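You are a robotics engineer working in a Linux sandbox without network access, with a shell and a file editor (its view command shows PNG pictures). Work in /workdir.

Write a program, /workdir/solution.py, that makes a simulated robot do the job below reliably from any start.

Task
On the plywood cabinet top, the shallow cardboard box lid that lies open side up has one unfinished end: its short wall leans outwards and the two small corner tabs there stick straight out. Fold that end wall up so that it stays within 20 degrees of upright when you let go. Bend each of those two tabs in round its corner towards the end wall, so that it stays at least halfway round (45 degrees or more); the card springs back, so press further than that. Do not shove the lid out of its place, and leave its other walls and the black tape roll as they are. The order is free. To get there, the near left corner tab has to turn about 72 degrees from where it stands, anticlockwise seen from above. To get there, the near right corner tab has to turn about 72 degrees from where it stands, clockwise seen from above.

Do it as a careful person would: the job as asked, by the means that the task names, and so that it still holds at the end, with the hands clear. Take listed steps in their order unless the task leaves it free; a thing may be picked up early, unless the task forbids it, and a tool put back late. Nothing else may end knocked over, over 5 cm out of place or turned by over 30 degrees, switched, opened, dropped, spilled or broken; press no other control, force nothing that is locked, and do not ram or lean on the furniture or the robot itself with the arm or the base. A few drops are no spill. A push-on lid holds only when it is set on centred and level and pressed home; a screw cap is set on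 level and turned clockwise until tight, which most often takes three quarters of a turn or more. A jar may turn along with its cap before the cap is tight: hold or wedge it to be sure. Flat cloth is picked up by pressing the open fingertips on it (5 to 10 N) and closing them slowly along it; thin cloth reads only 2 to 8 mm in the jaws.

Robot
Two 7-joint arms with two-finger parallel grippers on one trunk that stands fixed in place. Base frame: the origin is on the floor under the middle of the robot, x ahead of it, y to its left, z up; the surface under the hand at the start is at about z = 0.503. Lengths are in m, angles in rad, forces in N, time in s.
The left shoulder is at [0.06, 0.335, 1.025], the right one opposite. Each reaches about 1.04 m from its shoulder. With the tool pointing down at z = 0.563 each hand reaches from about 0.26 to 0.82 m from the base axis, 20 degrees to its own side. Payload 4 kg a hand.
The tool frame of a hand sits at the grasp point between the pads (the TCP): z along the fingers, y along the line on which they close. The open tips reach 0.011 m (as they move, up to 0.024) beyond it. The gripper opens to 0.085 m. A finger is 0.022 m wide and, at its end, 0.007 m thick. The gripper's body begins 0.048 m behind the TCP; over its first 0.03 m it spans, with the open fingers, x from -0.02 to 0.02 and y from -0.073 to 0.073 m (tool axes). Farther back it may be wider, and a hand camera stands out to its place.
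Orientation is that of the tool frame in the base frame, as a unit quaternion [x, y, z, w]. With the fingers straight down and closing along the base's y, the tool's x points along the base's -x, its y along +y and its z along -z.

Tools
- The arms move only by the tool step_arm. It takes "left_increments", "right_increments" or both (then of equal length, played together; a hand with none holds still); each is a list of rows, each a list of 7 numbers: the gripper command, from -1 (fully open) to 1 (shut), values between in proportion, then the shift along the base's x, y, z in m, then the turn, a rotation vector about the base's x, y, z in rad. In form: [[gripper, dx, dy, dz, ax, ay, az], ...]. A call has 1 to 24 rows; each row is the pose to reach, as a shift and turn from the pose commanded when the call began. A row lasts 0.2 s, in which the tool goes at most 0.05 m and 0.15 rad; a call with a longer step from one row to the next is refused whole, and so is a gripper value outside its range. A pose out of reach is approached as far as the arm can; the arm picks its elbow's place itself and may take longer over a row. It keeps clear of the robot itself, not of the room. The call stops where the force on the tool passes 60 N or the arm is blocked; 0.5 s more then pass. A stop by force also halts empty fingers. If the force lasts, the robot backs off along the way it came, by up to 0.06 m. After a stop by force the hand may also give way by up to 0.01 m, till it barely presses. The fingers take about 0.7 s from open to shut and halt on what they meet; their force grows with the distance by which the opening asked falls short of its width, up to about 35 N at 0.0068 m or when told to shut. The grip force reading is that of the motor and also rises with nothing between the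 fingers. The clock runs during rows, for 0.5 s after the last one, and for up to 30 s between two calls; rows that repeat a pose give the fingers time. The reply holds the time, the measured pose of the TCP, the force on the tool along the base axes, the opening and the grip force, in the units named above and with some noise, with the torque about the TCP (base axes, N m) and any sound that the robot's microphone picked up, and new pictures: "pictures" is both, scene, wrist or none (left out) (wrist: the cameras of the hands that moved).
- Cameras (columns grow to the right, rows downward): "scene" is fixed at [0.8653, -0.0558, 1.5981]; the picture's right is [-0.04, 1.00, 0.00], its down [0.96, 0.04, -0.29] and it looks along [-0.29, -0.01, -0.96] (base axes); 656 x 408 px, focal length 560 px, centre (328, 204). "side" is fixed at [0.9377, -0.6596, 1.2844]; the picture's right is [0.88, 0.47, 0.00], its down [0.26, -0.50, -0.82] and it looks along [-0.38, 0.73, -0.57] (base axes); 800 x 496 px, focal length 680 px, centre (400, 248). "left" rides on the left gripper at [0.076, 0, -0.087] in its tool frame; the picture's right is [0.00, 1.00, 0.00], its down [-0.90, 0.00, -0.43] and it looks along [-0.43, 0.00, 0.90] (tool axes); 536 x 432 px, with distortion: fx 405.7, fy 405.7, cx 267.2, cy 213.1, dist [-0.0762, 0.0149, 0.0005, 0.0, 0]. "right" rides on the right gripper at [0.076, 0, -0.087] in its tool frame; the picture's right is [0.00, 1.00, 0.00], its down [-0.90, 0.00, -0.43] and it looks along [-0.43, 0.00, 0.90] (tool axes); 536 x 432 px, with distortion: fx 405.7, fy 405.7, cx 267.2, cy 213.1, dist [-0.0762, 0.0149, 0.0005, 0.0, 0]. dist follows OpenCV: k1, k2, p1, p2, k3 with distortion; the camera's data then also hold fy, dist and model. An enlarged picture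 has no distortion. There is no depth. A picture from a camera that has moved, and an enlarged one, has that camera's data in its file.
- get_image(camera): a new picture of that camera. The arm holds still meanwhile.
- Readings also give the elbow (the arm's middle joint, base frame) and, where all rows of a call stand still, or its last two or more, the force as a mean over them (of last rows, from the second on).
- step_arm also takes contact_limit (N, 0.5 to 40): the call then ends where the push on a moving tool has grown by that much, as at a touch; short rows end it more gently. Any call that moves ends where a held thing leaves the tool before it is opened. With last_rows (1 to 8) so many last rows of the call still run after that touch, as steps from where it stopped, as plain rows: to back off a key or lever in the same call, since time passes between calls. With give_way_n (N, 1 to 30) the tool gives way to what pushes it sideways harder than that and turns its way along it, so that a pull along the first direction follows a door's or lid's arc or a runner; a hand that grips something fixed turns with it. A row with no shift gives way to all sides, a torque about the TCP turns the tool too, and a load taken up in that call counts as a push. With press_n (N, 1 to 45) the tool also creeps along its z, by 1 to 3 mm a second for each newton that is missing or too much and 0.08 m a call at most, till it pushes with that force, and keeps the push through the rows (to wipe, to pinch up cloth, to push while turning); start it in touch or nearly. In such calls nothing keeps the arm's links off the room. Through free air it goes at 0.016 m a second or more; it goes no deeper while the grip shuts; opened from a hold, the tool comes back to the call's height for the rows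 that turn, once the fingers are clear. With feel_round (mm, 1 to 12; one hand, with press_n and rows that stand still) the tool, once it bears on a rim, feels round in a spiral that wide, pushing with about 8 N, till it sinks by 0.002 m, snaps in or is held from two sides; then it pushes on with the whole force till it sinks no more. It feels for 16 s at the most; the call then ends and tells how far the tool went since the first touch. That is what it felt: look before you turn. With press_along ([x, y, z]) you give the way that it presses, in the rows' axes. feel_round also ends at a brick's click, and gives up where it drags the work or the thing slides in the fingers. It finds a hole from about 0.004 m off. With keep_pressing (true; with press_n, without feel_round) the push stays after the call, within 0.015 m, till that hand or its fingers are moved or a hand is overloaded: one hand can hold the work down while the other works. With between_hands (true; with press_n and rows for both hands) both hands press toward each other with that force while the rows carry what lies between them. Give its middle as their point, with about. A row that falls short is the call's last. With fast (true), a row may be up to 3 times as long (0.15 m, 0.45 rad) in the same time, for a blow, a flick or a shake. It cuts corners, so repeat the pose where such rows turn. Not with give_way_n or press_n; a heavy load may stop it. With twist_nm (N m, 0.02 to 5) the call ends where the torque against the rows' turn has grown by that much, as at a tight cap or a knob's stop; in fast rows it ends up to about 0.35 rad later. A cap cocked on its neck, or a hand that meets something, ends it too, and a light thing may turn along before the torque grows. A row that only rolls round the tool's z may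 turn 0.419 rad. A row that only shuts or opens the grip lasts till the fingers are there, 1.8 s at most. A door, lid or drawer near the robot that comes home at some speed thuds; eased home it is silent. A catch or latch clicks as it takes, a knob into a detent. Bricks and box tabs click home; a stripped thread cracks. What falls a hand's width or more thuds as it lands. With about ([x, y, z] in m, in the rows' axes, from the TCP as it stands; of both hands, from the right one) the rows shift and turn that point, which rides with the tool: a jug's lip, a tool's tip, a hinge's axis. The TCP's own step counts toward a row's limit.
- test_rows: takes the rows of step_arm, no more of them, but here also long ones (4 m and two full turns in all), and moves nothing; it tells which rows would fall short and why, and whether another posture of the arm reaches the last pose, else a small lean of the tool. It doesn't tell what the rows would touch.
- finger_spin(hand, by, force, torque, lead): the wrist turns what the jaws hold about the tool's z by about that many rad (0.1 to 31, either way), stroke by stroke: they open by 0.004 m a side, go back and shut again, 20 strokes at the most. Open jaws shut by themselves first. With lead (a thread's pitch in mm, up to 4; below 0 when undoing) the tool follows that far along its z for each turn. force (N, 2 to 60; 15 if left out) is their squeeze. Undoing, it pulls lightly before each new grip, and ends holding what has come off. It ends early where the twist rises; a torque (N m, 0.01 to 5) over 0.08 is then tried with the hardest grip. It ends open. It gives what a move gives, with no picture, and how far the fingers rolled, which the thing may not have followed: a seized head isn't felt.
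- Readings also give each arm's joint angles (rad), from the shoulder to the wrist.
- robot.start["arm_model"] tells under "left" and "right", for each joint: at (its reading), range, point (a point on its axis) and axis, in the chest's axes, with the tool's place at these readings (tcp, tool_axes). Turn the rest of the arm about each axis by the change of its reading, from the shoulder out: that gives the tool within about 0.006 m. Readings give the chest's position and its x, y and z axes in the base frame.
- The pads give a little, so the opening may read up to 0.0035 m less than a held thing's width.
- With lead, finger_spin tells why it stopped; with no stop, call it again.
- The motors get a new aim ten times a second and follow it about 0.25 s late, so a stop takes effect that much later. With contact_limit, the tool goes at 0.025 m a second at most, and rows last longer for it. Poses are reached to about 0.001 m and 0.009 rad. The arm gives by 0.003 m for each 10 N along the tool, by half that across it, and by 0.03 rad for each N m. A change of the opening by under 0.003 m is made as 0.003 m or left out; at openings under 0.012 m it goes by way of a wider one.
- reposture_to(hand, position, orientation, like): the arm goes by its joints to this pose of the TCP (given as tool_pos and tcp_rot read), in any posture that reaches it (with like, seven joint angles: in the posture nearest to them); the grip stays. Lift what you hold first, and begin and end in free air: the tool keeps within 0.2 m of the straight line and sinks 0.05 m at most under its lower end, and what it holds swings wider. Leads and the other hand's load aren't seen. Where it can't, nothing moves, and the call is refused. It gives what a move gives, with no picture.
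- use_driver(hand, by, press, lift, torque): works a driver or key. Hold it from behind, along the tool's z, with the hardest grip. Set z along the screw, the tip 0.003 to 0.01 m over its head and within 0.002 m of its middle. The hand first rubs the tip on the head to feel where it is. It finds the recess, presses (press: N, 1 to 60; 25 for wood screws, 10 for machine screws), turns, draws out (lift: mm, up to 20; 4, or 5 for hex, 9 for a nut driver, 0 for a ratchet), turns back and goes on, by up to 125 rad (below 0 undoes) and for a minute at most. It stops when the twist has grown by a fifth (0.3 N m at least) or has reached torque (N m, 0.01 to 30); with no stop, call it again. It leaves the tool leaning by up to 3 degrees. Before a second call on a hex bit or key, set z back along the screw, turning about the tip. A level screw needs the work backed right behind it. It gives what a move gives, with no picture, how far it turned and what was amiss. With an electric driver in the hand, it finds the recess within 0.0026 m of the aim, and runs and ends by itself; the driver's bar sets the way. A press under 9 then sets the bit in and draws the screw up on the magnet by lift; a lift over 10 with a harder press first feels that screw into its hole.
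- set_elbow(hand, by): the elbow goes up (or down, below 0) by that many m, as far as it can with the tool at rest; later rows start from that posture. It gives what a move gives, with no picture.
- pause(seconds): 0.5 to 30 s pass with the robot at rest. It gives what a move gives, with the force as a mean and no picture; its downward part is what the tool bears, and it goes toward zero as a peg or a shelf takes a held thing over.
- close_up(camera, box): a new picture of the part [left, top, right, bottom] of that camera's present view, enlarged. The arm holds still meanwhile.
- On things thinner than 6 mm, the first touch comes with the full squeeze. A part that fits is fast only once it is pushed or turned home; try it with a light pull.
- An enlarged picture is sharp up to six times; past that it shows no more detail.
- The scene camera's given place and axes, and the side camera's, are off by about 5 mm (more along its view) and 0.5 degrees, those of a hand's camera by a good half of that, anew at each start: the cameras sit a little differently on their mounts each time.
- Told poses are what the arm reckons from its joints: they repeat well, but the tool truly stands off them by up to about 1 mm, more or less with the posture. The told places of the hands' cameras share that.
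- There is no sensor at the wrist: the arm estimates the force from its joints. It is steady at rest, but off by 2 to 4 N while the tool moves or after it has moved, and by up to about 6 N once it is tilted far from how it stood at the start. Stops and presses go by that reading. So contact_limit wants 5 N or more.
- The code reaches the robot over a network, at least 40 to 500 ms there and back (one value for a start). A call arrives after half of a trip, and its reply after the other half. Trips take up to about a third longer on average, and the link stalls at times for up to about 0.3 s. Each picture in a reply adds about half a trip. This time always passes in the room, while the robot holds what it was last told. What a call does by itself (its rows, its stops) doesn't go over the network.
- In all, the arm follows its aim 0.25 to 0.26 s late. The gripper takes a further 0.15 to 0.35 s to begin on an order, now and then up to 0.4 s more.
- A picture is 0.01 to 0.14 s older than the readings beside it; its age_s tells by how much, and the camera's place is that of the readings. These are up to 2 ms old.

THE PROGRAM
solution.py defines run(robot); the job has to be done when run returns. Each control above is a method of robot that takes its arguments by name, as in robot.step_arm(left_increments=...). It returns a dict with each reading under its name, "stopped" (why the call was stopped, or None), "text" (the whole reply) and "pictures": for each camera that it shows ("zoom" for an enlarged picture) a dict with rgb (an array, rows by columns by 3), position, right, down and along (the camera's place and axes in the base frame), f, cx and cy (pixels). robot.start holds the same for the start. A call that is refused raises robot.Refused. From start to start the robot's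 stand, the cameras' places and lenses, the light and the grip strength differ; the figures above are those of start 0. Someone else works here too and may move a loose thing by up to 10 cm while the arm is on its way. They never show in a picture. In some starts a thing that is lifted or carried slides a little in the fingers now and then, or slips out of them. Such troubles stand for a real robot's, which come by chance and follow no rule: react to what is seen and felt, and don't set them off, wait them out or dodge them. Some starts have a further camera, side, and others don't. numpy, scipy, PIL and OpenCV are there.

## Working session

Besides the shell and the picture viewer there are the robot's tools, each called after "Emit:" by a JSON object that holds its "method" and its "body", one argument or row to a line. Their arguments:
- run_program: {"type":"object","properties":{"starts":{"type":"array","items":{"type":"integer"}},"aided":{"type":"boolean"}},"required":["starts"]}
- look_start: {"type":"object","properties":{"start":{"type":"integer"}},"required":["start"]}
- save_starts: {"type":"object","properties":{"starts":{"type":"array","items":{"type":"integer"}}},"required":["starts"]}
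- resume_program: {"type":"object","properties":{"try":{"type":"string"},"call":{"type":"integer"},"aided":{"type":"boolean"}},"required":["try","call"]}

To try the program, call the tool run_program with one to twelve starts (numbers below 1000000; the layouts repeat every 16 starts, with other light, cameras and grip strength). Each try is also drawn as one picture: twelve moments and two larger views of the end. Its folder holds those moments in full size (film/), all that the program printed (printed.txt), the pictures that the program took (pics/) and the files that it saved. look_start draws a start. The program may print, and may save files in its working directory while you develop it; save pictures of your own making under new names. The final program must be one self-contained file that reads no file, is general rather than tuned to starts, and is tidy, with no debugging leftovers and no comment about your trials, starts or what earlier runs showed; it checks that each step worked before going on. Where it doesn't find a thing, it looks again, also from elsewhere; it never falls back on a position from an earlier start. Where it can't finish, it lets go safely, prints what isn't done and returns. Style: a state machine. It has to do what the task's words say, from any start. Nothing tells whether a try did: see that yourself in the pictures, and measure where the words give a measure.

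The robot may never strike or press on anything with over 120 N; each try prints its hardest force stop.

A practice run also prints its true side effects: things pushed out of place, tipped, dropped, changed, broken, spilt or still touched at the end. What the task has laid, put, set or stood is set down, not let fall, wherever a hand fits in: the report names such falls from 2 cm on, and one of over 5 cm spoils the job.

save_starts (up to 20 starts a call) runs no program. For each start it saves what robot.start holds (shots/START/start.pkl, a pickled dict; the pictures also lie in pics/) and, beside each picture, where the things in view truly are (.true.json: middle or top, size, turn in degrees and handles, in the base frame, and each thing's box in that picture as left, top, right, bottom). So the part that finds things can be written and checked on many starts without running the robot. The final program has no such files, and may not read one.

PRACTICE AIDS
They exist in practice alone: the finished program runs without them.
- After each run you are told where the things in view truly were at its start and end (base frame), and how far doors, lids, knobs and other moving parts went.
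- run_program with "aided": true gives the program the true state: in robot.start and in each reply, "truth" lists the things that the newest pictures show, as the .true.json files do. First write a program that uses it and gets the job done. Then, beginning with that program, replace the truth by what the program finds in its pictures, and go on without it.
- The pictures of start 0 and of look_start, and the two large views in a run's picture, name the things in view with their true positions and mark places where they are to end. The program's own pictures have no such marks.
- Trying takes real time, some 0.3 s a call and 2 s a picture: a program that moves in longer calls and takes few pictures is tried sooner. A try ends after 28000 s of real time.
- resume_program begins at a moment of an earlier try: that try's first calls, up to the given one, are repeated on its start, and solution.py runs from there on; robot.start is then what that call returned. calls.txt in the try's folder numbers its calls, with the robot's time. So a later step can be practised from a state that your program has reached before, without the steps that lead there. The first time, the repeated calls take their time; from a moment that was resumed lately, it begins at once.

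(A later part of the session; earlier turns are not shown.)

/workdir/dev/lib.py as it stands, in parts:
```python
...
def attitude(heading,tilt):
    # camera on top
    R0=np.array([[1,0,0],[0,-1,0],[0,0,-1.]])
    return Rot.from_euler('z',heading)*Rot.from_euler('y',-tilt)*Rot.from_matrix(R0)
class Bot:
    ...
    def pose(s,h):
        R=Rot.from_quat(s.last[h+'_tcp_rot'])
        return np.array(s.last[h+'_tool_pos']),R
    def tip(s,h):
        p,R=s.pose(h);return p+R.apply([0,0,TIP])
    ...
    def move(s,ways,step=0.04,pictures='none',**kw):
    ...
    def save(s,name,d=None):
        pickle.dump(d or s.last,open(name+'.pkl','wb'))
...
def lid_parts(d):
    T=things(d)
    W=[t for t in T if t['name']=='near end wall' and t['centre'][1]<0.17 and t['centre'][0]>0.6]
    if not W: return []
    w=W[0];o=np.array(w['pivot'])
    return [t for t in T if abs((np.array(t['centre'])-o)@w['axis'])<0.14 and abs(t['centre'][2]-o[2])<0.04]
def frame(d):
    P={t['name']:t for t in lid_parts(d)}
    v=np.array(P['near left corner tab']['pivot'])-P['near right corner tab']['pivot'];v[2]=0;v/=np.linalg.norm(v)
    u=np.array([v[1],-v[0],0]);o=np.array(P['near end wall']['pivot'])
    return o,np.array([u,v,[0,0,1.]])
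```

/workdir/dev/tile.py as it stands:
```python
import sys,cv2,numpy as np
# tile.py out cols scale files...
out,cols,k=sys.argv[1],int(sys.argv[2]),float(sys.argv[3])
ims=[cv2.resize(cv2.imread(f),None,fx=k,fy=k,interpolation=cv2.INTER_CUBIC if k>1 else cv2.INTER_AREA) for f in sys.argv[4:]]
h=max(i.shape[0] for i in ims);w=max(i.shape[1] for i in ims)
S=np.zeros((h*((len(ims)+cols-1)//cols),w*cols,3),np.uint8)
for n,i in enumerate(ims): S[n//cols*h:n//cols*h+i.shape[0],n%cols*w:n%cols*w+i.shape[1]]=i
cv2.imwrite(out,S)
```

View /workdir/dev/t.png

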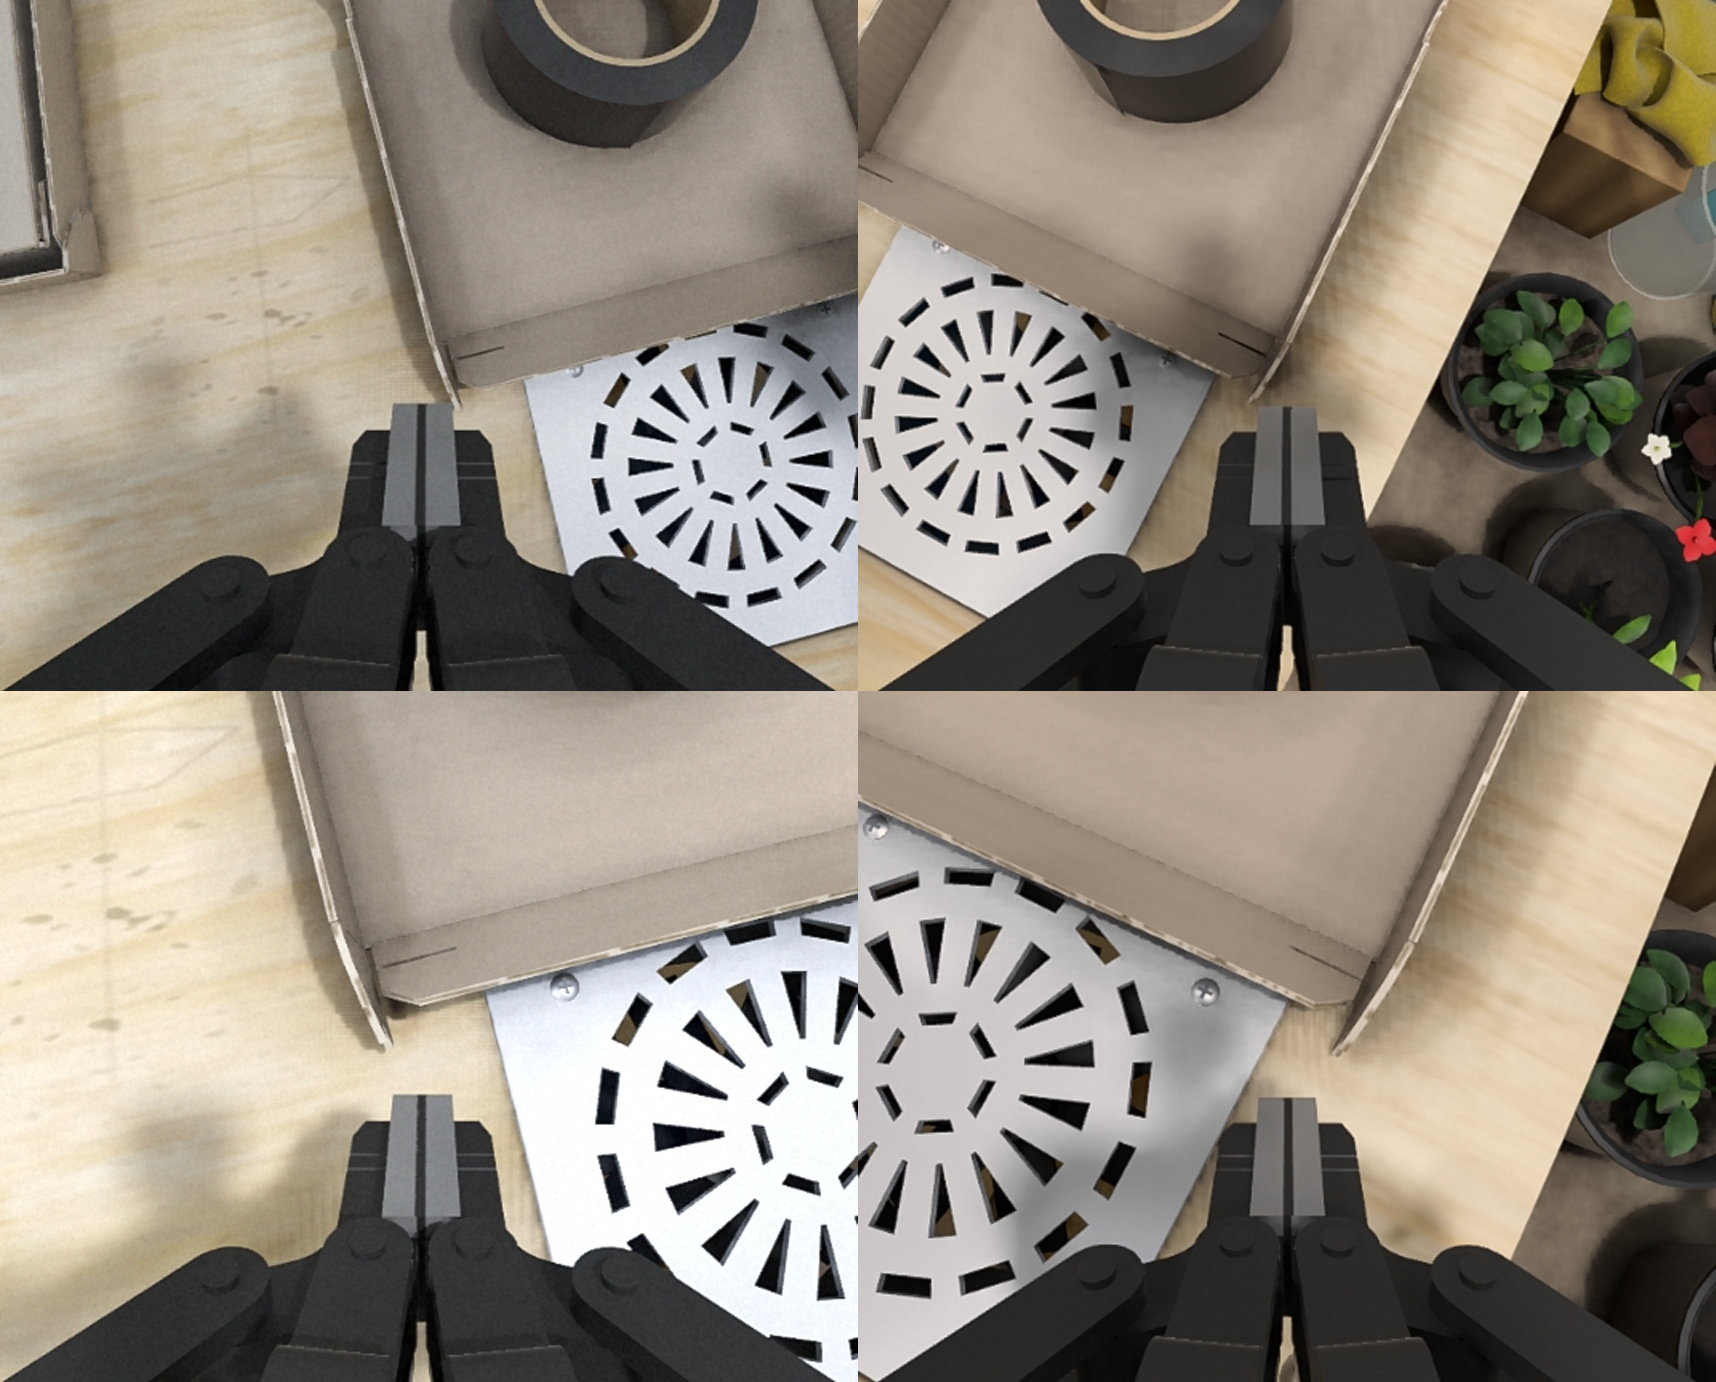

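```bash
cd /workdir && cat >> dev/lib.py <<'E'
def brief(b,tag):
    P={t['name']:t for t in lid_parts(b.last)}
    print(tag,'t',b.last['time_s'],' '.join(f"{k}={t.get('now',t['centre'])}" for k,t in P.items()),P.get('near end wall',{}).get('pivot'),b.last['left_contact_force'],b.last['right_contact_force'],[l for l in b.last['text'].split('\n') if 'sound' in l or 'heard' in l])
E
cat > dev/e2.py <<'E'
def run(robot):
    b=Bot(robot);b.grip={'left':1,'right':1};d=np.radians
    o,A=frame(robot.get_image(camera='scene'));L=lambda *q:o+np.array(q)@A
    yaw=np.arctan2(A[0,1],A[0,0])
    for h,sg,other in (('right',-1,'left'),('left',1,'right')):
        R=attitude(yaw+d(-sg*15),d(35))
        off=R.apply([0.011,0,0])
        def at(a,gap=0.0,r=0.018,z=0.022):
            a=d(a)
            return L(-0.0025-r*np.cos(a)-gap*np.sin(a),sg*(0.116-r*np.sin(a)+gap*np.cos(a)),z)-off
        b.move({h:[(b.tip(h)+[0,0,0.06],b.pose(h)[1]),(at(0,0.025,z=0.08),R),(at(0,0.025),R)]},pictures='wrist');brief(b,'pre')
        for a,g in ((0,0.012),(0,0.008),(15,0.007),(30,0.007),(30,0.03),(45,0.006),(45,0.03),(60,0.005),(60,0.03),(75,0.003),(75,0.03),(85,0.002),(85,0.03),(90,0.001),(90,0.03),(90,-0.003),(90,0.03),(90,-0.006),(90,0.03)):
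            b.move({h:[(at(a,g),R)]},step=0.004,pictures='wrist');brief(b,f'{h} {a} {g}')
        b.move({h:[(at(90,0.03,z=0.08),R),(L(-0.06,sg*0.2,0.1),R)]},pictures='both');brief(b,'away')
E
cat dev/lib.py dev/e2.py > solution.py
```

```text
(no output)
```

Emit:
{"method": "resume_program", "body": {
  "try": "002_start0",
  "call": 14,
  "aided": true
}}

```text
start 0: the program ran to its end; ended at 124 s after 43 calls; force stops 0; side effects: none; picture: runs/003_start0/film.png
truly, at the start (base frame, m): near end wall middle [0.794, -0.129, 0.737], turned to 42.1 degrees (shut 90.0, open 0.0); near left corner tab middle [0.802, -0.014, 0.741], turned to 3.0 degrees (shut 92.0, open 0.0); near right corner tab middle [0.781, -0.244, 0.741], turned to 3.0 degrees (shut 92.0, open 0.0); near left corner tab middle [0.476, 0.38, 0.733], turned to 0.0 degrees (shut 92.0, open 0.0); near left corner tab middle [0.477, 0.377, 0.729], turned to -0.0 degrees (shut 92.0, open 0.0); near left corner tab middle [0.476, 0.378, 0.726], turned to -0.0 degrees (shut 92.0, open 0.0); near left corner tab middle [0.473, 0.382, 0.724], turned to 0.0 degrees (shut 92.0, open 0.0); left side wall middle [0.642, 0.368, 0.734], turned to -8.5 degrees (shut 90.0, open 0.0); vent fan rotor middle [0.718, -0.127, 0.668], turned to 0.0 degrees (shut 0.0, open 360.0); left side wall middle [0.641, 0.364, 0.726], turned to -0.0 degrees (shut 90.0, open 0.0); left side wall middle [0.643, 0.367, 0.729], turned to -0.0 degrees (shut 90.0, open 0.0); left side wall middle [0.639, 0.368, 0.724], turned to -0.0 degrees (shut 90.0, open 0.0); wooden turn catch middle [0.417, 0.111, 0.644], turned to -0.0 degrees (shut 0.0, open 90.0); potted seedling middle [0.623, -0.401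, 0.6], turned -97.0 degrees; right side wall middle [0.954, -0.26, 0.742], turned to 82.4 degrees (shut 90.0, open 0.0); far left corner tab middle [0.805, 0.361, 0.743], turned to -46.0 degrees (shut 92.0, open 0.0)
truly, at the end (base frame, m): near end wall middle [0.814, -0.128, 0.742], turned to 88.1 degrees (shut 90.0, open 0.0); near left corner tab middle [0.823, -0.025, 0.741], turned to 85.7 degrees (shut 92.0, open 0.0); near right corner tab middle [0.793, -0.231, 0.741], turned to 56.1 degrees (shut 92.0, open 0.0); near left corner tab middle [0.913, 0.122, 0.742], turned to 89.2 degrees (shut 92.0, open 0.0); near right corner tab middle [0.923, 0.127, 0.746], turned to 89.2 degrees (shut 92.0, open 0.0); vent fan rotor middle [0.718, -0.127, 0.668], turned to 0.0 degrees (shut 0.0, open 360.0); right side wall middle [0.958, -0.262, 0.742], turned to 82.4 degrees (shut 90.0, open 0.0); left side wall middle [0.985, -0.03, 0.742], turned to 82.4 degrees (shut 90.0, open 0.0); near end wall middle [1.015, 0.107, 0.742], turned to 89.2 degrees (shut 90.0, open 0.0); near end wall middle [1.018, 0.114, 0.744], turned to 89.5 degrees (shut 90.0, open 0.0); left side wall middle [0.927, 0.283, 0.742], turned to 82.4 degrees (shut 90.0, open 0.0); right side wall middle [0.934, 0.28, 0.744], turned to 89.5 degrees (shut 90.0, open 0.0); duct tape middle [0.941, -0.141, 0.749], turned -99.0 degrees; far left corner tab middle [0.808, 0.354, 0.726], turned to -0.0 degrees (shut 92.0, open 0.0); far left corner tab middle [0.805, 0.361, 0.743], turned to -46.0 degrees (shut 92.0, open 0.0); far left corner tab middle [0.81, 0.36, 0.729], turned to -0.0 degrees (shut 92.0, open 0.0)
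truly, parts that move: near end wall turns from 90 (shut) to 0 (open) degrees: 42.1 at the start, 42.1 to 42.1 on the way, 42.1 at the end; near left corner tab turns from 92 (shut) to 0 (open) degrees: 3 at the start, 3 to 3 on the way, 3 at the end; near right corner tab turns from 92 (shut) to 0 (open) degrees: 3 at the start, 3 to 3 on the way, 3 at the end; near left corner tab turns from 92 (shut) to 0 (open) degrees: 0 at the start, 0 to 0 on the way, 0 at the end; near left corner tab turns from 92 (shut) to 0 (open) degrees: -0 at the start, -0 to -0 on the way, -0 at the end; near left corner tab turns from 92 (shut) to 0 (open) degrees: -0 at the start, -0 to -0 on the way, -0 at the end; near left corner tab turns from 92 (shut) to 0 (open) degrees: 0 at the start, 0 to 0 on the way, 0 at the end; left side wall turns from 90 (shut) to 0 (open) degrees: -8.5 at the start, -8.5 to -8.5 on the way, -8.5 at the end
 -0.144, 0.724] right side wall=82.4 [0.811, -0.13, 0.724] [1.0, 1.6, 0.1] [-1.7, -0.9, -1.0] []
left 85 0.002 t 103.8 near end wall=85.5 near left corner tab=75.0 near right corner tab=56.3 duct tape=[0.938, -0.14, 0.749] left side wall=82.4 upturned empty lid=[0.969, -0.144, 0.724] right side wall=82.4 [0.811, -0.13, 0.724] [-0.5, 1.5, -1.2] [-1.5, -1.0, -1.2] []
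left 85 0.03 t 105.9 near end wall=80.5 near left corner tab=56.1 near right corner tab=56.2 duct tape=[0.938, -0.14, 0.749] left side wall=82.4 upturned empty lid=[0.969, -0.144, 0.724] right side wall=82.4 [0.811, -0.13, 0.724] [-0.9, 1.4, -3.5] [-1.5, -0.7, -0.9] []
left 90 0.001 t 108.3 near end wall=87.8 near left corner tab=84.7 near right corner tab=56.2 duct tape=[0.938, -0.14, 0.749] left side wall=82.4 upturned empty lid=[0.969, -0.144, 0.724] right side wall=82.4 [0.811, -0.13, 0.724] [-0.1, -0.2, -1.3] [-1.6, -0.8, -1.0] []
left 90 0.03 t 110.8 near end wall=80.5 near left corner tab=56.3 near right corner tab=56.2 duct tape=[0.938, -0.14, 0.749] left side wall=82.4 upturned empty lid=[0.969, -0.144, 0.724] right side wall=82.4 [0.811, -0.13, 0.724] [-0.1, 2.3, -0.9] [-1.7, -0.9, -0.9] []
left 90 -0.003 t 113.3 near end wall=89.8 near left corner tab=90.7 near right corner tab=56.2 duct tape=[0.939, -0.14, 0.749] left side wall=82.4 upturned empty lid=[0.97, -0.144, 0.724] right side wall=82.4 [0.813, -0.129, 0.724] [-3.5, 0.7, -0.4] [-1.8, -1.1, -1.0] ['heard: thud']
left 90 0.03 t 115.8 near end wall=88.1 near left corner tab=85.7 near right corner tab=56.1 duct tape=[0.939, -0.14, 0.749] left side wall=82.4 upturned empty lid=[0.97, -0.144, 0.724] right side wall=82.4 [0.813, -0.129, 0.724] [1.0, 0.1, -0.1] [-1.8, -0.7, -0.8] []
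left 90 -0.006 t 118.3 near end wall=89.8 near left corner tab=90.7 near right corner tab=56.1 duct tape=[0.941, -0.141, 0.749] left side wall=82.4 upturned empty lid=[0.971, -0.146, 0.724] right side wall=82.4 [0.815, -0.128, 0.724] [-3.1, 0.3, -0.4] [-1.6, -0.8, -0.9] []
left 90 0.03 t 121.0 near end wall=88.1 near left corner tab=85.7 near right corner tab=56.1 duct tape=[0.941, -0.141, 0.749] left side wall=82.4 upturned empty lid=[0.971, -0.146, 0.724] right side wall=82.4 [0.815, -0.128, 0.724] [1.5, 0.7, -0.5] [-1.7, -0.7, -0.8] []
away t 123.5 near end wall=88.1 near left corner tab=85.7 near right corner tab=56.1 right side wall=82.4 left side wall=82.4 duct tape=[0.941, -0.141, 0.749] [0.815, -0.128, 0.724] [1.0, -0.7, 0.5] [-1.2, -0.5, -0.5] []
```

```bash
cd /workdir && sed -e 's/near //g; s/corner //g; s/upturned empty //; s/ side wall/SW/g; s/duct tape=\[[^]]*\]//' runs/003_start0/printed.txt | cut -c1-230; ls runs/003_start0/pics | grep png | tr '\n' ' '
```

```text
pre t 36.5 end wall=92.7 left tab=3.0 right tab=3.0 rightSW=82.4  leftSW=82.4 lid=[0.966, -0.145, 0.724] [0.809, -0.131, 0.724] [0.5, -0.2, -2.9] [-0.4, -1.8, 0.7] []
right 0 0.012 t 38.0 end wall=92.7 left tab=3.0 right tab=3.0 rightSW=82.4  lid=[0.966, -0.145, 0.724] leftSW=82.4 [0.809, -0.131, 0.724] [0.3, -0.3, -3.0] [0.1, -2.2, 0.2] []
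right 0 0.008 t 39.1 end wall=92.7 left tab=3.0 right tab=3.0 rightSW=82.4  lid=[0.966, -0.145, 0.724] leftSW=82.4 [0.809, -0.131, 0.724] [0.9, -0.5, -3.1] [0.3, -2.4, 0.7] []
right 15 0.007 t 40.3 end wall=92.6 left tab=3.0 right tab=13.6 rightSW=82.4  lid=[0.966, -0.145, 0.724] leftSW=82.4 [0.809, -0.131, 0.724] [0.1, 0.3, -3.0] [-1.5, -0.3, 0.3] []
right 30 0.007 t 41.4 end wall=92.3 left tab=3.0 right tab=23.9 rightSW=82.4  lid=[0.966, -0.145, 0.724] leftSW=82.4 [0.809, -0.131, 0.724] [0.3, 0.4, -2.9] [-1.1, -2.0, 1.1] []
right 30 0.03 t 43.3 end wall=92.3 left tab=3.0 right tab=23.9 rightSW=82.4  leftSW=82.4 lid=[0.966, -0.145, 0.724] [0.809, -0.131, 0.724] [0.2, -0.1, -2.4] [-0.9, -1.6, 0.3] []
right 45 0.006 t 45.6 end wall=92.1 left tab=3.0 right tab=37.7 rightSW=82.4  lid=[0.966, -0.145, 0.724] leftSW=82.4 [0.809, -0.131, 0.724] [0.0, -0.5, -2.4] [-1.8, -2.5, 0.6] []
right 45 0.03 t 47.7 end wall=92.1 left tab=3.0 right tab=37.7 rightSW=82.4  leftSW=82.4 lid=[0.966, -0.145, 0.724] [0.809, -0.131, 0.724] [0.3, -0.4, -2.5] [-0.9, -1.5, 1.0] []
right 60 0.005 t 50.0 end wall=91.8 left tab=3.0 right tab=53.6 rightSW=82.4  lid=[0.966, -0.145, 0.724] leftSW=82.4 [0.809, -0.131, 0.724] [0.2, -0.2, -2.4] [-0.4, -1.9, -0.4] []
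right 60 0.03 t 52.1 end wall=91.8 left tab=3.0 right tab=53.6 rightSW=82.4  leftSW=82.4 lid=[0.966, -0.145, 0.724] [0.809, -0.131, 0.724] [0.2, -0.1, -2.5] [-1.0, -1.6, 0.6] []
right 75 0.003 t 54.4 end wall=91.6 left tab=3.0 right tab=69.4 rightSW=82.4  lid=[0.966, -0.145, 0.724] leftSW=82.4 [0.809, -0.131, 0.724] [0.0, -0.4, -2.5] [-0.5, -1.0, 2.3] []
right 75 0.03 t 56.6 end wall=91.5 left tab=3.0 right tab=58.0 rightSW=82.4  lid=[0.966, -0.145, 0.724] leftSW=82.4 [0.809, -0.131, 0.724] [0.2, -0.4, -2.4] [-2.2, -1.4, 0.8] []
right 85 0.002 t 58.9 end wall=91.1 left tab=3.0 right tab=81.4 rightSW=82.4  lid=[0.966, -0.145, 0.724] leftSW=82.4 [0.809, -0.131, 0.724] [-0.1, -0.5, -2.2] [-0.9, -1.1, -0.2] []
right 85 0.03 t 61.1 end wall=91.0 left tab=3.0 right tab=57.9  rightSW=82.4 lid=[0.966, -0.145, 0.724] leftSW=82.4 [0.809, -0.131, 0.724] [-0.2, -0.6, -2.0] [0.5, -1.0, 0.3] []
right 90 0.001 t 63.4 end wall=90.5 left tab=3.0 right tab=90.9 rightSW=82.4  lid=[0.967, -0.145, 0.724] leftSW=82.4 [0.81, -0.131, 0.724] [-0.2, -0.6, -2.0] [-1.7, -0.4, -0.1] []
right 90 0.03 t 65.7 end wall=89.5 left tab=3.0 right tab=89.5  rightSW=82.4 lid=[0.967, -0.145, 0.724] leftSW=82.4 [0.81, -0.131, 0.724] [-0.2, -0.5, -2.1] [-0.5, -2.4, 0.7] []
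right 90 -0.003 t 68.2 end wall=90.3 left tab=3.0 right tab=90.9 rightSW=82.4  lid=[0.968, -0.144, 0.724] leftSW=82.4 [0.811, -0.131, 0.724] [0.0, -0.4, -2.2] [-4.8, -1.8, 0.0] []
right 90 0.03 t 70.5 end wall=89.5 left tab=3.0 right tab=89.5  rightSW=82.4 lid=[0.968, -0.144, 0.724] leftSW=82.4 [0.811, -0.131, 0.724] [0.1, -0.7, -1.9] [0.1, -1.8, 0.2] []
right 90 -0.006 t 73.2 end wall=109.7 left tab=3.0 right tab=95.8 rightSW=82.5  lid=[0.969, -0.144, 0.724] leftSW=82.4 [0.811, -0.13, 0.724] [-0.2, -0.7, -1.9] [-9.1, -3.0, 3.2] ['heard: thud']
right 90 0.03 t 75.7 end wall=80.7 left tab=3.0 right tab=57.1  rightSW=82.4 lid=[0.969, -0.144, 0.724] leftSW=82.4 [0.811, -0.13, 0.724] [-0.1, -0.5, -2.2] [-1.8, -0.8, 0.3] ['heard: thud, thud']
away t 77.4 end wall=80.7 left tab=3.0 right tab=57.1 leftSW=82.4 rightSW=82.4  lid=[0.969, -0.144, 0.724] [0.811, -0.13, 0.724] [-0.2, -0.4, -0.7] [0.4, -2.5, -1.0] []
pre t 79.7 end wall=80.7 left tab=3.0 right tab=57.1 leftSW=82.4  lid=[0.969, -0.144, 0.724] rightSW=82.4 [0.811, -0.13, 0.724] [0.6, 0.3, -0.7] [-1.5, -0.7, -0.9] []
left 0 0.012 t 81.3 end wall=80.7 left tab=3.0 right tab=57.1 leftSW=82.4  lid=[0.969, -0.144, 0.724] rightSW=82.4 [0.811, -0.13, 0.724] [-1.1, -1.7, -2.1] [-1.5, -0.7, -1.2] []
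left 0 0.008 t 82.4 end wall=80.7 left tab=3.0 right tab=57.1 leftSW=82.4  lid=[0.969, -0.144, 0.724] rightSW=82.4 [0.811, -0.13, 0.724] [-0.7, 0.6, -1.3] [-1.3, -0.7, -1.1] []
left 15 0.007 t 83.5 end wall=80.7 left tab=15.4 right tab=57.0 leftSW=82.4  lid=[0.969, -0.144, 0.724] rightSW=82.4 [0.811, -0.13, 0.724] [-0.8, 1.6, -2.4] [-1.6, -0.7, -1.0] []
left 30 0.007 t 84.6 end wall=80.7 left tab=25.4 right tab=56.8 leftSW=82.4  lid=[0.969, -0.144, 0.724] rightSW=82.4 [0.811, -0.13, 0.724] [0.6, 2.7, 0.1] [-1.5, -0.8, -1.1] []
left 30 0.03 t 86.5 end wall=80.6 left tab=25.4 right tab=56.7 leftSW=82.4  lid=[0.969, -0.144, 0.724] rightSW=82.4 [0.811, -0.13, 0.724] [0.7, -1.9, -3.5] [-1.4, -0.7, -1.1] []
left 45 0.006 t 88.8 end wall=80.6 left tab=40.0 right tab=56.6 leftSW=82.4  lid=[0.969, -0.144, 0.724] rightSW=82.4 [0.811, -0.13, 0.724] [0.9, 0.6, -1.2] [-1.6, -0.7, -0.7] []
left 45 0.03 t 90.9 end wall=80.6 left tab=40.0 right tab=56.6 leftSW=82.4  lid=[0.969, -0.144, 0.724] rightSW=82.4 [0.811, -0.13, 0.724] [0.5, -0.2, -1.5] [-1.6, -0.5, -0.9] []
left 60 0.005 t 93.2 end wall=80.6 left tab=50.6 right tab=56.5  leftSW=82.4 lid=[0.969, -0.144, 0.724] rightSW=82.4 [0.811, -0.13, 0.724] [-1.7, 0.3, 0.2] [-1.6, -0.4, -0.9] []
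left 60 0.03 t 95.3 end wall=80.5 left tab=50.8 right tab=56.4 leftSW=82.4  lid=[0.969, -0.144, 0.724] rightSW=82.4 [0.811, -0.13, 0.724] [-0.6, -0.8, -1.5] [-1.6, -0.8, -0.9] []
left 75 0.003 t 98.6 end wall=83.9 left tab=68.6 right tab=56.3  leftSW=82.4 lid=[0.969, -0.144, 0.724] rightSW=82.4 [0.811, -0.13, 0.724] [-0.7, 0.7, -0.6] [-1.8, -0.8, -0.9] []
left 75 0.03 t 101.5 end wall=80.5 left tab=56.1 right tab=56.3  leftSW=82.4 lid=[0.969, -0.144, 0.724] rightSW=82.4 [0.811, -0.13, 0.724] [1.0, 1.6, 0.1] [-1.7, -0.9, -1.0] []
left 85 0.002 t 103.8 end wall=85.5 left tab=75.0 right tab=56.3  leftSW=82.4 lid=[0.969, -0.144, 0.724] rightSW=82.4 [0.811, -0.13, 0.724] [-0.5, 1.5, -1.2] [-1.5, -1.0, -1.2] []
left 85 0.03 t 105.9 end wall=80.5 left tab=56.1 right tab=56.2  leftSW=82.4 lid=[0.969, -0.144, 0.724] rightSW=82.4 [0.811, -0.13, 0.724] [-0.9, 1.4, -3.5] [-1.5, -0.7, -0.9] []
left 90 0.001 t 108.3 end wall=87.8 left tab=84.7 right tab=56.2  leftSW=82.4 lid=[0.969, -0.144, 0.724] rightSW=82.4 [0.811, -0.13, 0.724] [-0.1, -0.2, -1.3] [-1.6, -0.8, -1.0] []
left 90 0.03 t 110.8 end wall=80.5 left tab=56.3 right tab=56.2  leftSW=82.4 lid=[0.969, -0.144, 0.724] rightSW=82.4 [0.811, -0.13, 0.724] [-0.1, 2.3, -0.9] [-1.7, -0.9, -0.9] []
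left 90 -0.003 t 113.3 end wall=89.8 left tab=90.7 right tab=56.2  leftSW=82.4 lid=[0.97, -0.144, 0.724] rightSW=82.4 [0.813, -0.129, 0.724] [-3.5, 0.7, -0.4] [-1.8, -1.1, -1.0] ['heard: thud']
left 90 0.03 t 115.8 end wall=88.1 left tab=85.7 right tab=56.1  leftSW=82.4 lid=[0.97, -0.144, 0.724] rightSW=82.4 [0.813, -0.129, 0.724] [1.0, 0.1, -0.1] [-1.8, -0.7, -0.8] []
left 90 -0.006 t 118.3 end wall=89.8 left tab=90.7 right tab=56.1  leftSW=82.4 lid=[0.971, -0.146, 0.724] rightSW=82.4 [0.815, -0.128, 0.724] [-3.1, 0.3, -0.4] [-1.6, -0.8, -0.9] []
left 90 0.03 t 121.0 end wall=88.1 left tab=85.7 right tab=56.1  leftSW=82.4 lid=[0.971, -0.146, 0.724] rightSW=82.4 [0.815, -0.128, 0.724] [1.5, 0.7, -0.5] [-1.7, -0.7, -0.8] []
away t 123.5 end wall=88.1 left tab=85.7 right tab=56.1 rightSW=82.4 leftSW=82.4  [0.815, -0.128, 0.724] [1.0, -0.7, 0.5] [-1.2, -0.5, -0.5] []
020_right.png 021_scene.png 022_right.png 023_right.png 024_right.png 026_right.png 027_right.png 028_right.png 029_right.png 031_right.png 032_right.png 033_right.png 035_right.png 036_right.png 037_right.png 039_right.png 040_right.png 041_right.png 043_right.png 044_right.png 045_right.png 047_right.png 048_right.png 048_scene.png 049_left.png 050_left.png 051_left.png 052_left.png 054_left.png 055_left.png 056_left.png 058_left.png 059_left.png 060_left.png 062_left.png 063_left.png 065_left.png 066_left.png 067_left.png 069_left.png 070_left.png 071_left.png 073_left.png 074_left.png 075_left.png 075_scene.png 
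```

```bash
cd /workdir && P=runs/003_start0/pics; python3 dev/tile.py dev/t.png 3 1.2 $P/022_right.png $P/033_right.png $P/038_right.png $P/039_right.png $P/041_right.png $P/048_right.png $P/049_left.png $P/067_left.png $P/075_left.png
```

```text
[ WARN:0@0.051] global loadsave.cpp:275 findDecoder imread_('runs/003_start0/pics/038_right.png'): can't open/read file: check file path/integrity
Traceback (most recent call last):
  File "/workdir/dev/tile.py", line 4, in <module>
    ims=[cv2.resize(cv2.imread(f),None,fx=k,fy=k,interpolation=cv2.INTER_CUBIC if k>1 else cv2.INTER_AREA) for f in sys.argv[4:]]
         ~~~~~~~~~~^^^^^^^^^^^^^^^^^^^^^^^^^^^^^^^^^^^^^^^^^^^^^^^^^^^^^^^^^^^^^^^^^^^^^^^^^^^^^^^^^^^^^^^
cv2.error: OpenCV(4.12.0) /io/opencv/modules/imgproc/src/resize.cpp:4208: error: (-215:Assertion failed) !ssize.empty() in function 'resize'
```

View /workdir/dev/t.png

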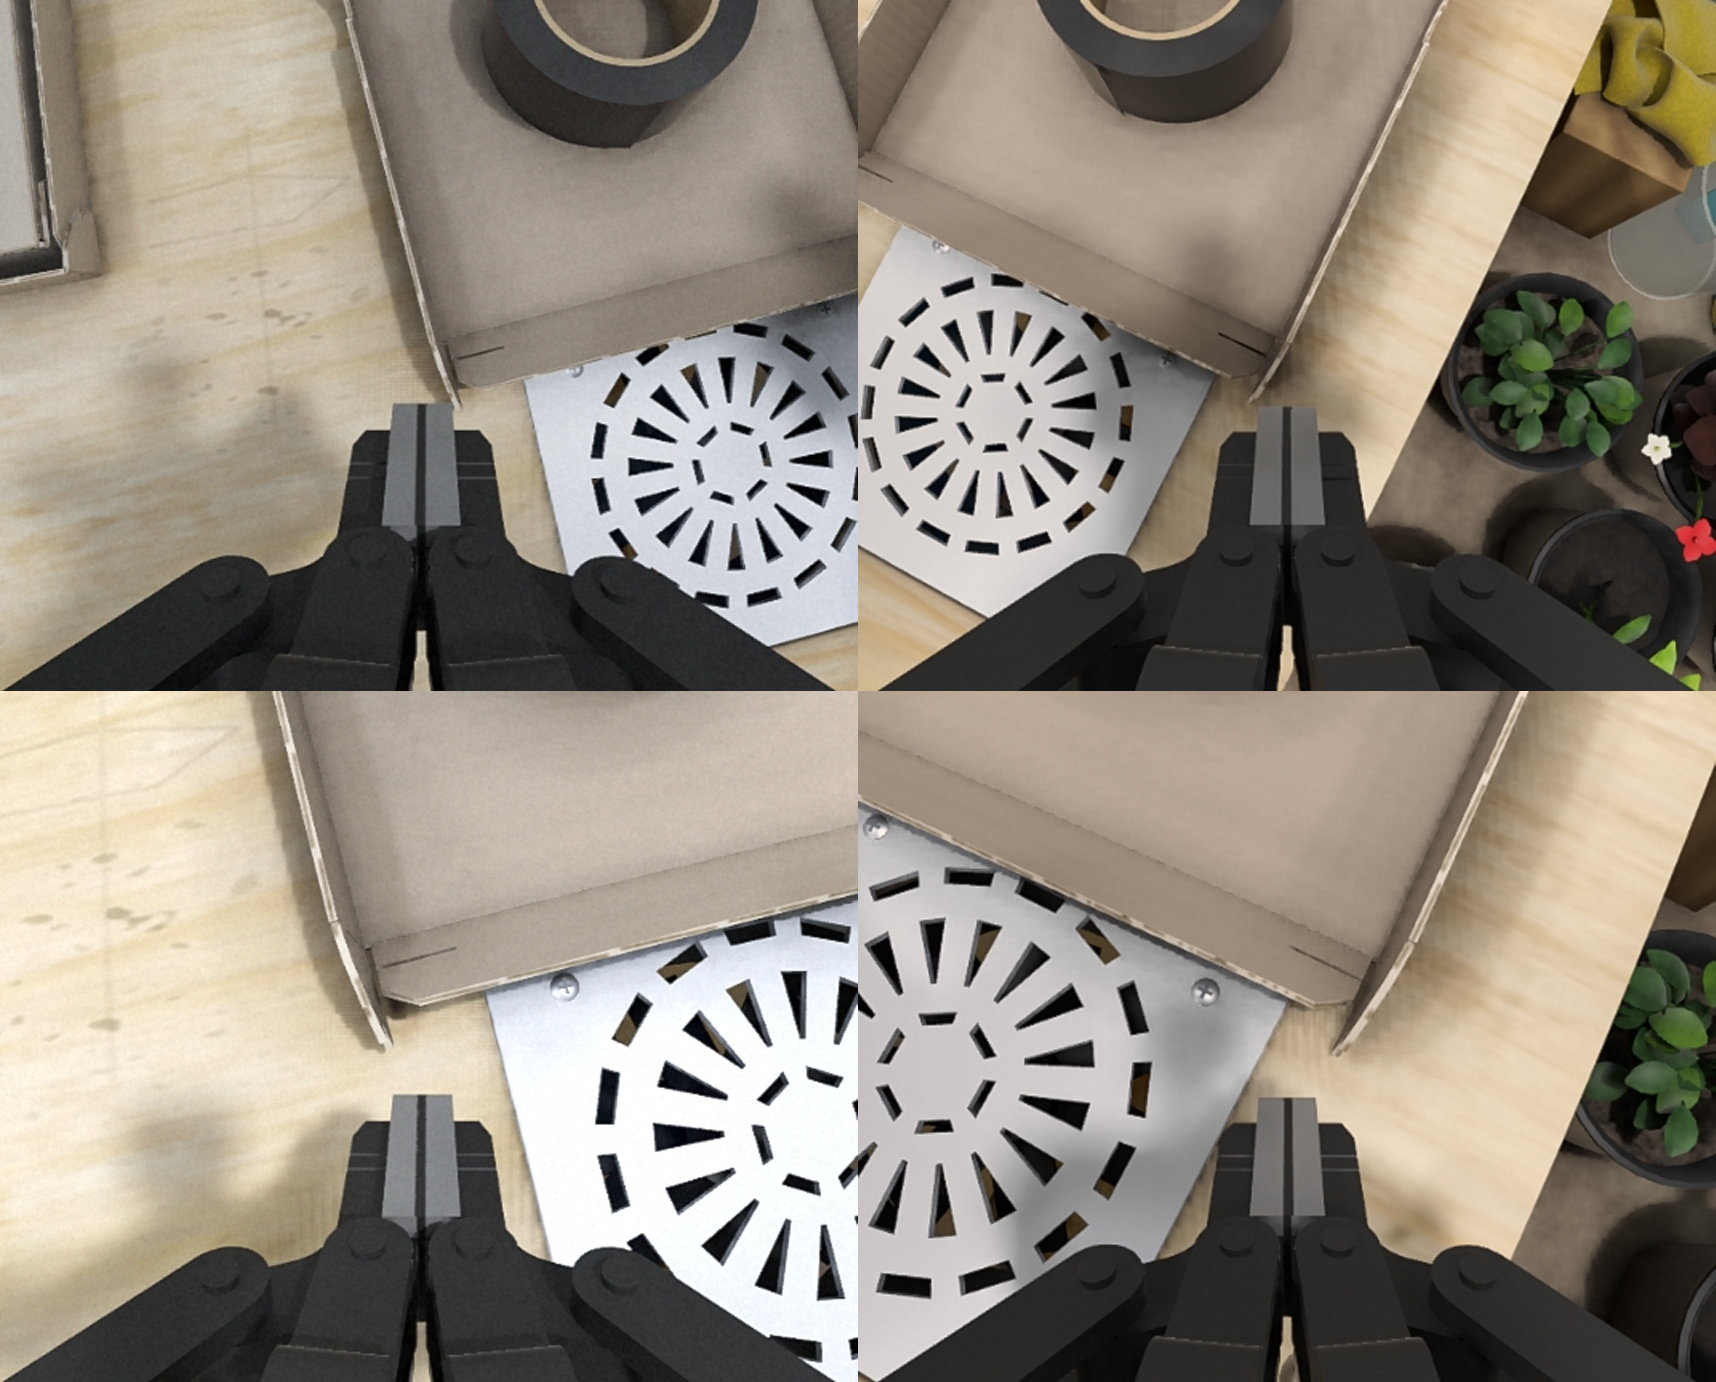

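```bash
cd /workdir && P=runs/003_start0/pics; python3 dev/tile.py dev/t.png 3 1.1 $P/022_right.png $P/033_right.png $P/037_right.png $P/039_right.png $P/041_right.png $P/048_right.png $P/049_left.png $P/067_left.png $P/075_left.png
```

```text
(no output)
```

View /workdir/dev/t.png

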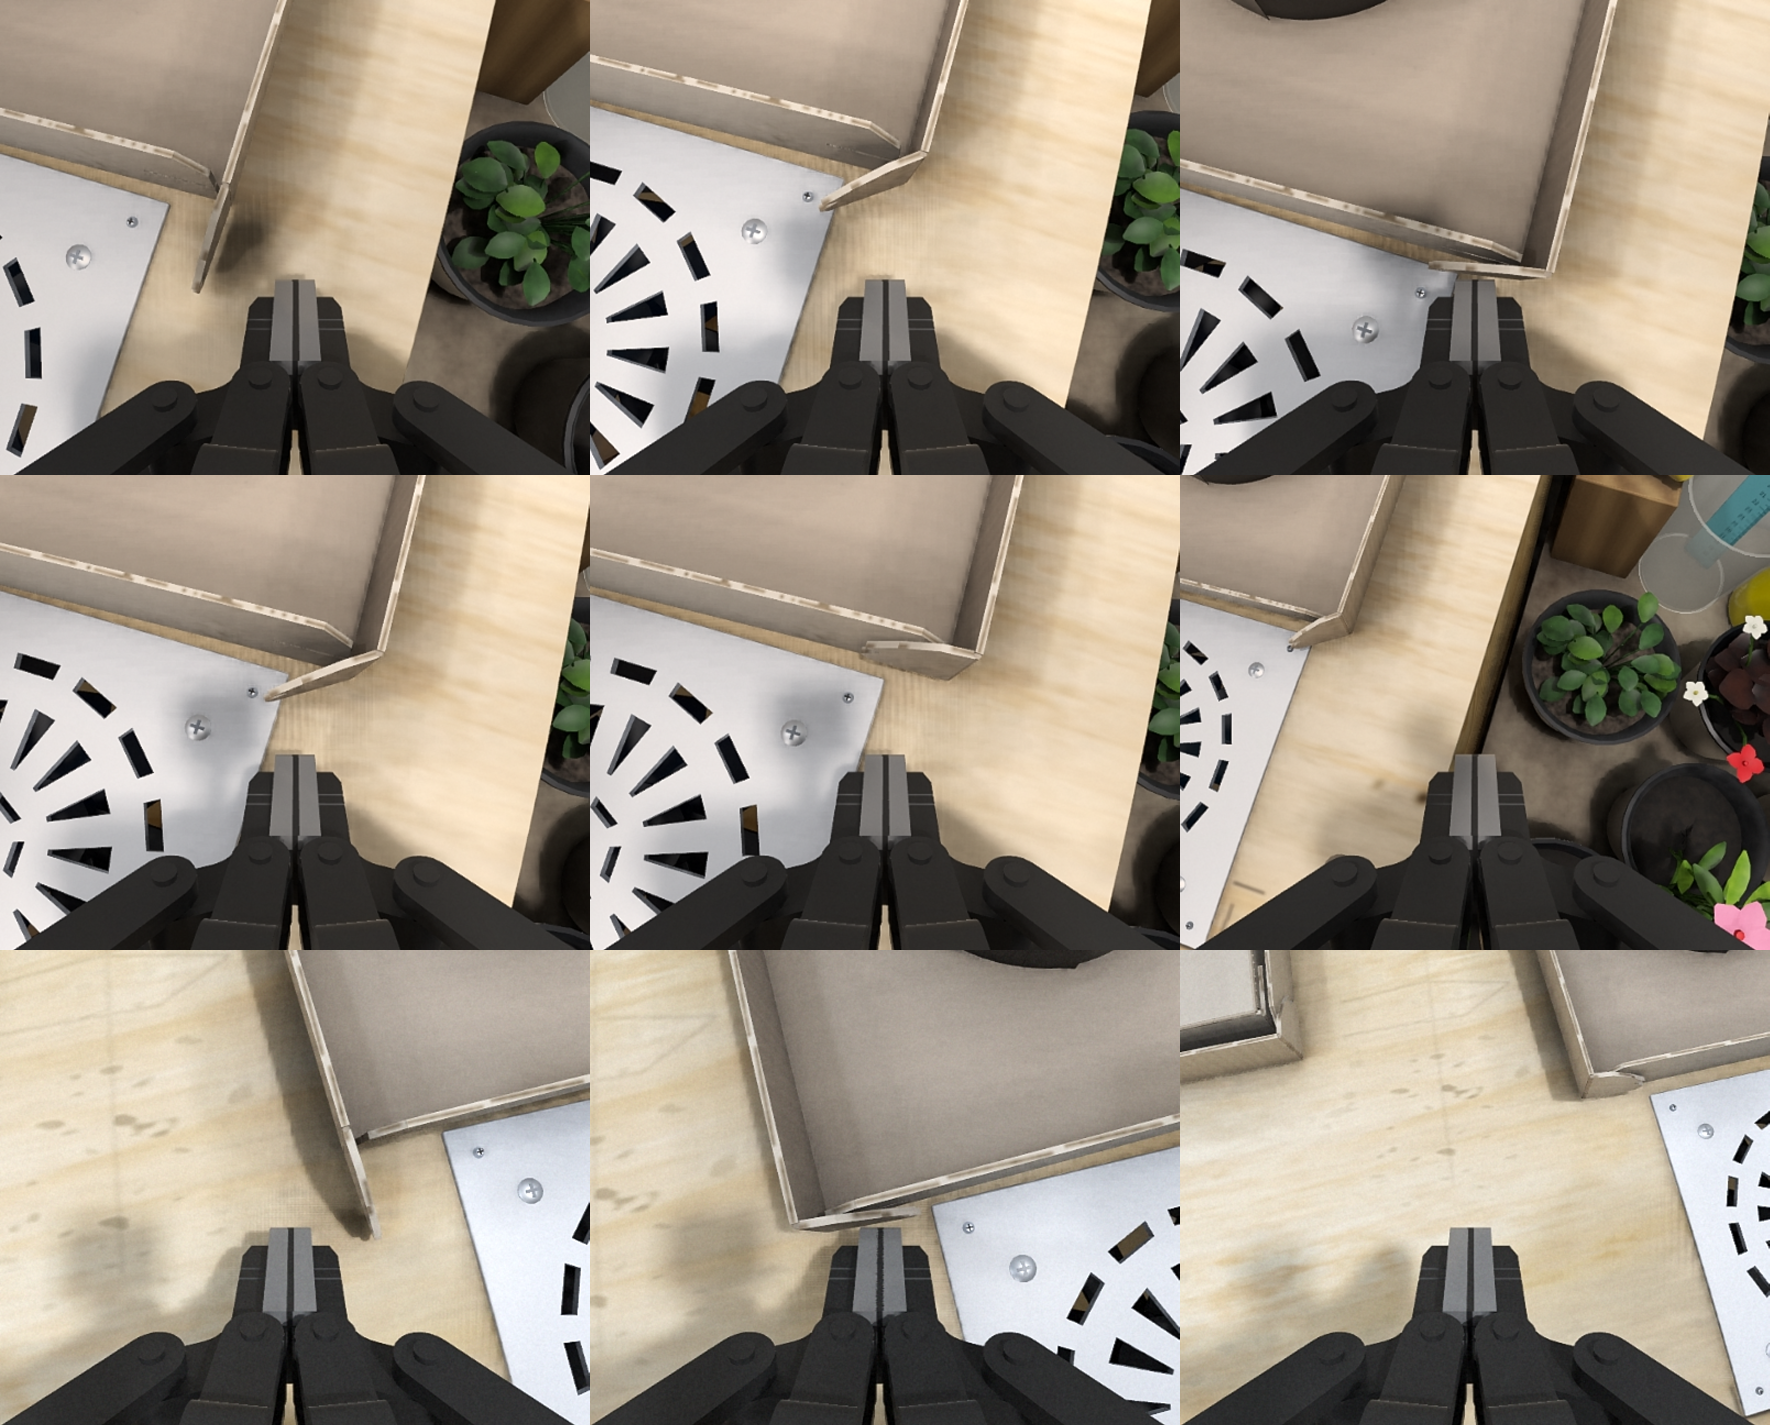

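```bash
cd /workdir && cat > dev/e3.py <<'E'
def run(robot):
    b=Bot(robot);d=np.radians
    S=(('left',1),('right',-1))
    ways={}
    for h,sg in S:
        mid=np.array([0.55,sg*0.24,0.98])
        ways[h]=[(mid,attitude(d(270),0)),(np.array([0.70,sg*0.15,1.02]),attitude(d(-sg*15),d(42)))]
    b.move(ways,pictures='wrist');brief(b,'survey');b.save('v0')
    o,A=frame(b.last);L=lambda *q:o+np.array(q)@A
    yaw=np.arctan2(A[0,1],A[0,0])
    b.grip={'left':1,'right':1}
    def view(name,u,v,z,hd,tl):
        ways={h:[(L(u,sg*v,z),attitude(yaw+d(-sg*hd),d(tl)))] for h,sg in S}
        b.move(ways,pictures='wrist');brief(b,name);b.save(name)
        print('   miss',[np.linalg.norm(b.tip(h)-ways[h][0][0]).round(4) for h,sg in S],[b.last[h+'_joint angles'][3] for h,sg in S])
    view('v1',-0.10,0.16,0.10,35,60)
    view('v2',-0.06,0.10,0.13,20,35)
    view('v3',-0.065,0.10,0.055,20,35)
    h,sg=S[0] if o[1]>0 else S[1]
    oh='left' if h=='right' else 'right'
    R=attitude(yaw+d(-sg*15),d(35))
    b.move({oh:[(L(-0.065,-sg*0.19,0.07),b.pose(oh)[1])],h:[(L(-0.06,sg*0.02,0.055),R),(L(-0.048,sg*0.02,0.012),R)]},step=0.02,pictures='wrist');brief(b,'prewall');b.save('v4')
    b.move({h:[(L(u,sg*0.02,z),R) for u,z in ((-0.028,0.012),(-0.02,0.018),(-0.01,0.02),(-0.005,0.02))]},step=0.003,pictures='wrist');brief(b,'wall');b.save('v5')
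    b.move({h:[(L(-0.03,sg*0.02,0.02),R)]},step=0.003)
    view('v6',-0.065,0.10,0.055,20,35)
    for h,sg in S:
        R=attitude(yaw+d(-sg*15),d(35))
        off=R.apply([0.011,0,0])
        def at(a,gap=0.0,r=0.018,z=0.022):
            a=d(a)
            return L(-0.0025-r*np.cos(a)-gap*np.sin(a),sg*(0.116-r*np.sin(a)+gap*np.cos(a)),z)-off
        b.move({h:[(at(0,0.025,z=0.06),R),(at(0,0.025),R)]},step=0.02,pictures='wrist');brief(b,'pretab');b.save('v7'+h)
        b.move({h:[(at(a,g),R) for a,g in ((0,0.008),(30,0.007),(60,0.005),(75,0.003),(85,0.002))]},step=0.003,pictures='wrist');brief(b,'tab');b.save('v8'+h)
        print('   miss',np.linalg.norm(b.tip(h)-at(85,0.002)).round(4),b.last[h+'_joint angles'][3])
        b.move({h:[(at(a,g),R) for a,g in ((60,0.006),(45,0.015))]},step=0.002)
        view('v9'+h,-0.065,0.10,0.055,20,35)
    view('va',-0.045,0.10,0.05,15,35)
    robot.pause(seconds=20)
    view('vb',-0.06,0.10,0.13,20,35)
E
cat >> dev/lib.py <<'E'
def brief(b,tag):
    P={t['name']:t for t in lid_parts(b.last)}
    g=lambda k:P.get(k,{}).get('now')
    print(tag,b.last['time_s'],'W',g('near end wall'),'L',g('near left corner tab'),'R',g('near right corner tab'),'SW',g('left side wall'),g('right side wall'),P.get('near end wall',{}).get('pivot'),*[l for l in b.last['text'].split('\n') if 'heard' in l],file=LOG,flush=True)
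LOG=open('log.txt','a')
_print=print
def print(*a,**k):
    k['file']=LOG;k['flush']=True;_print(*a,**k)
E
cat dev/lib.py dev/e3.py > solution.py
```

```text
(no output)
```

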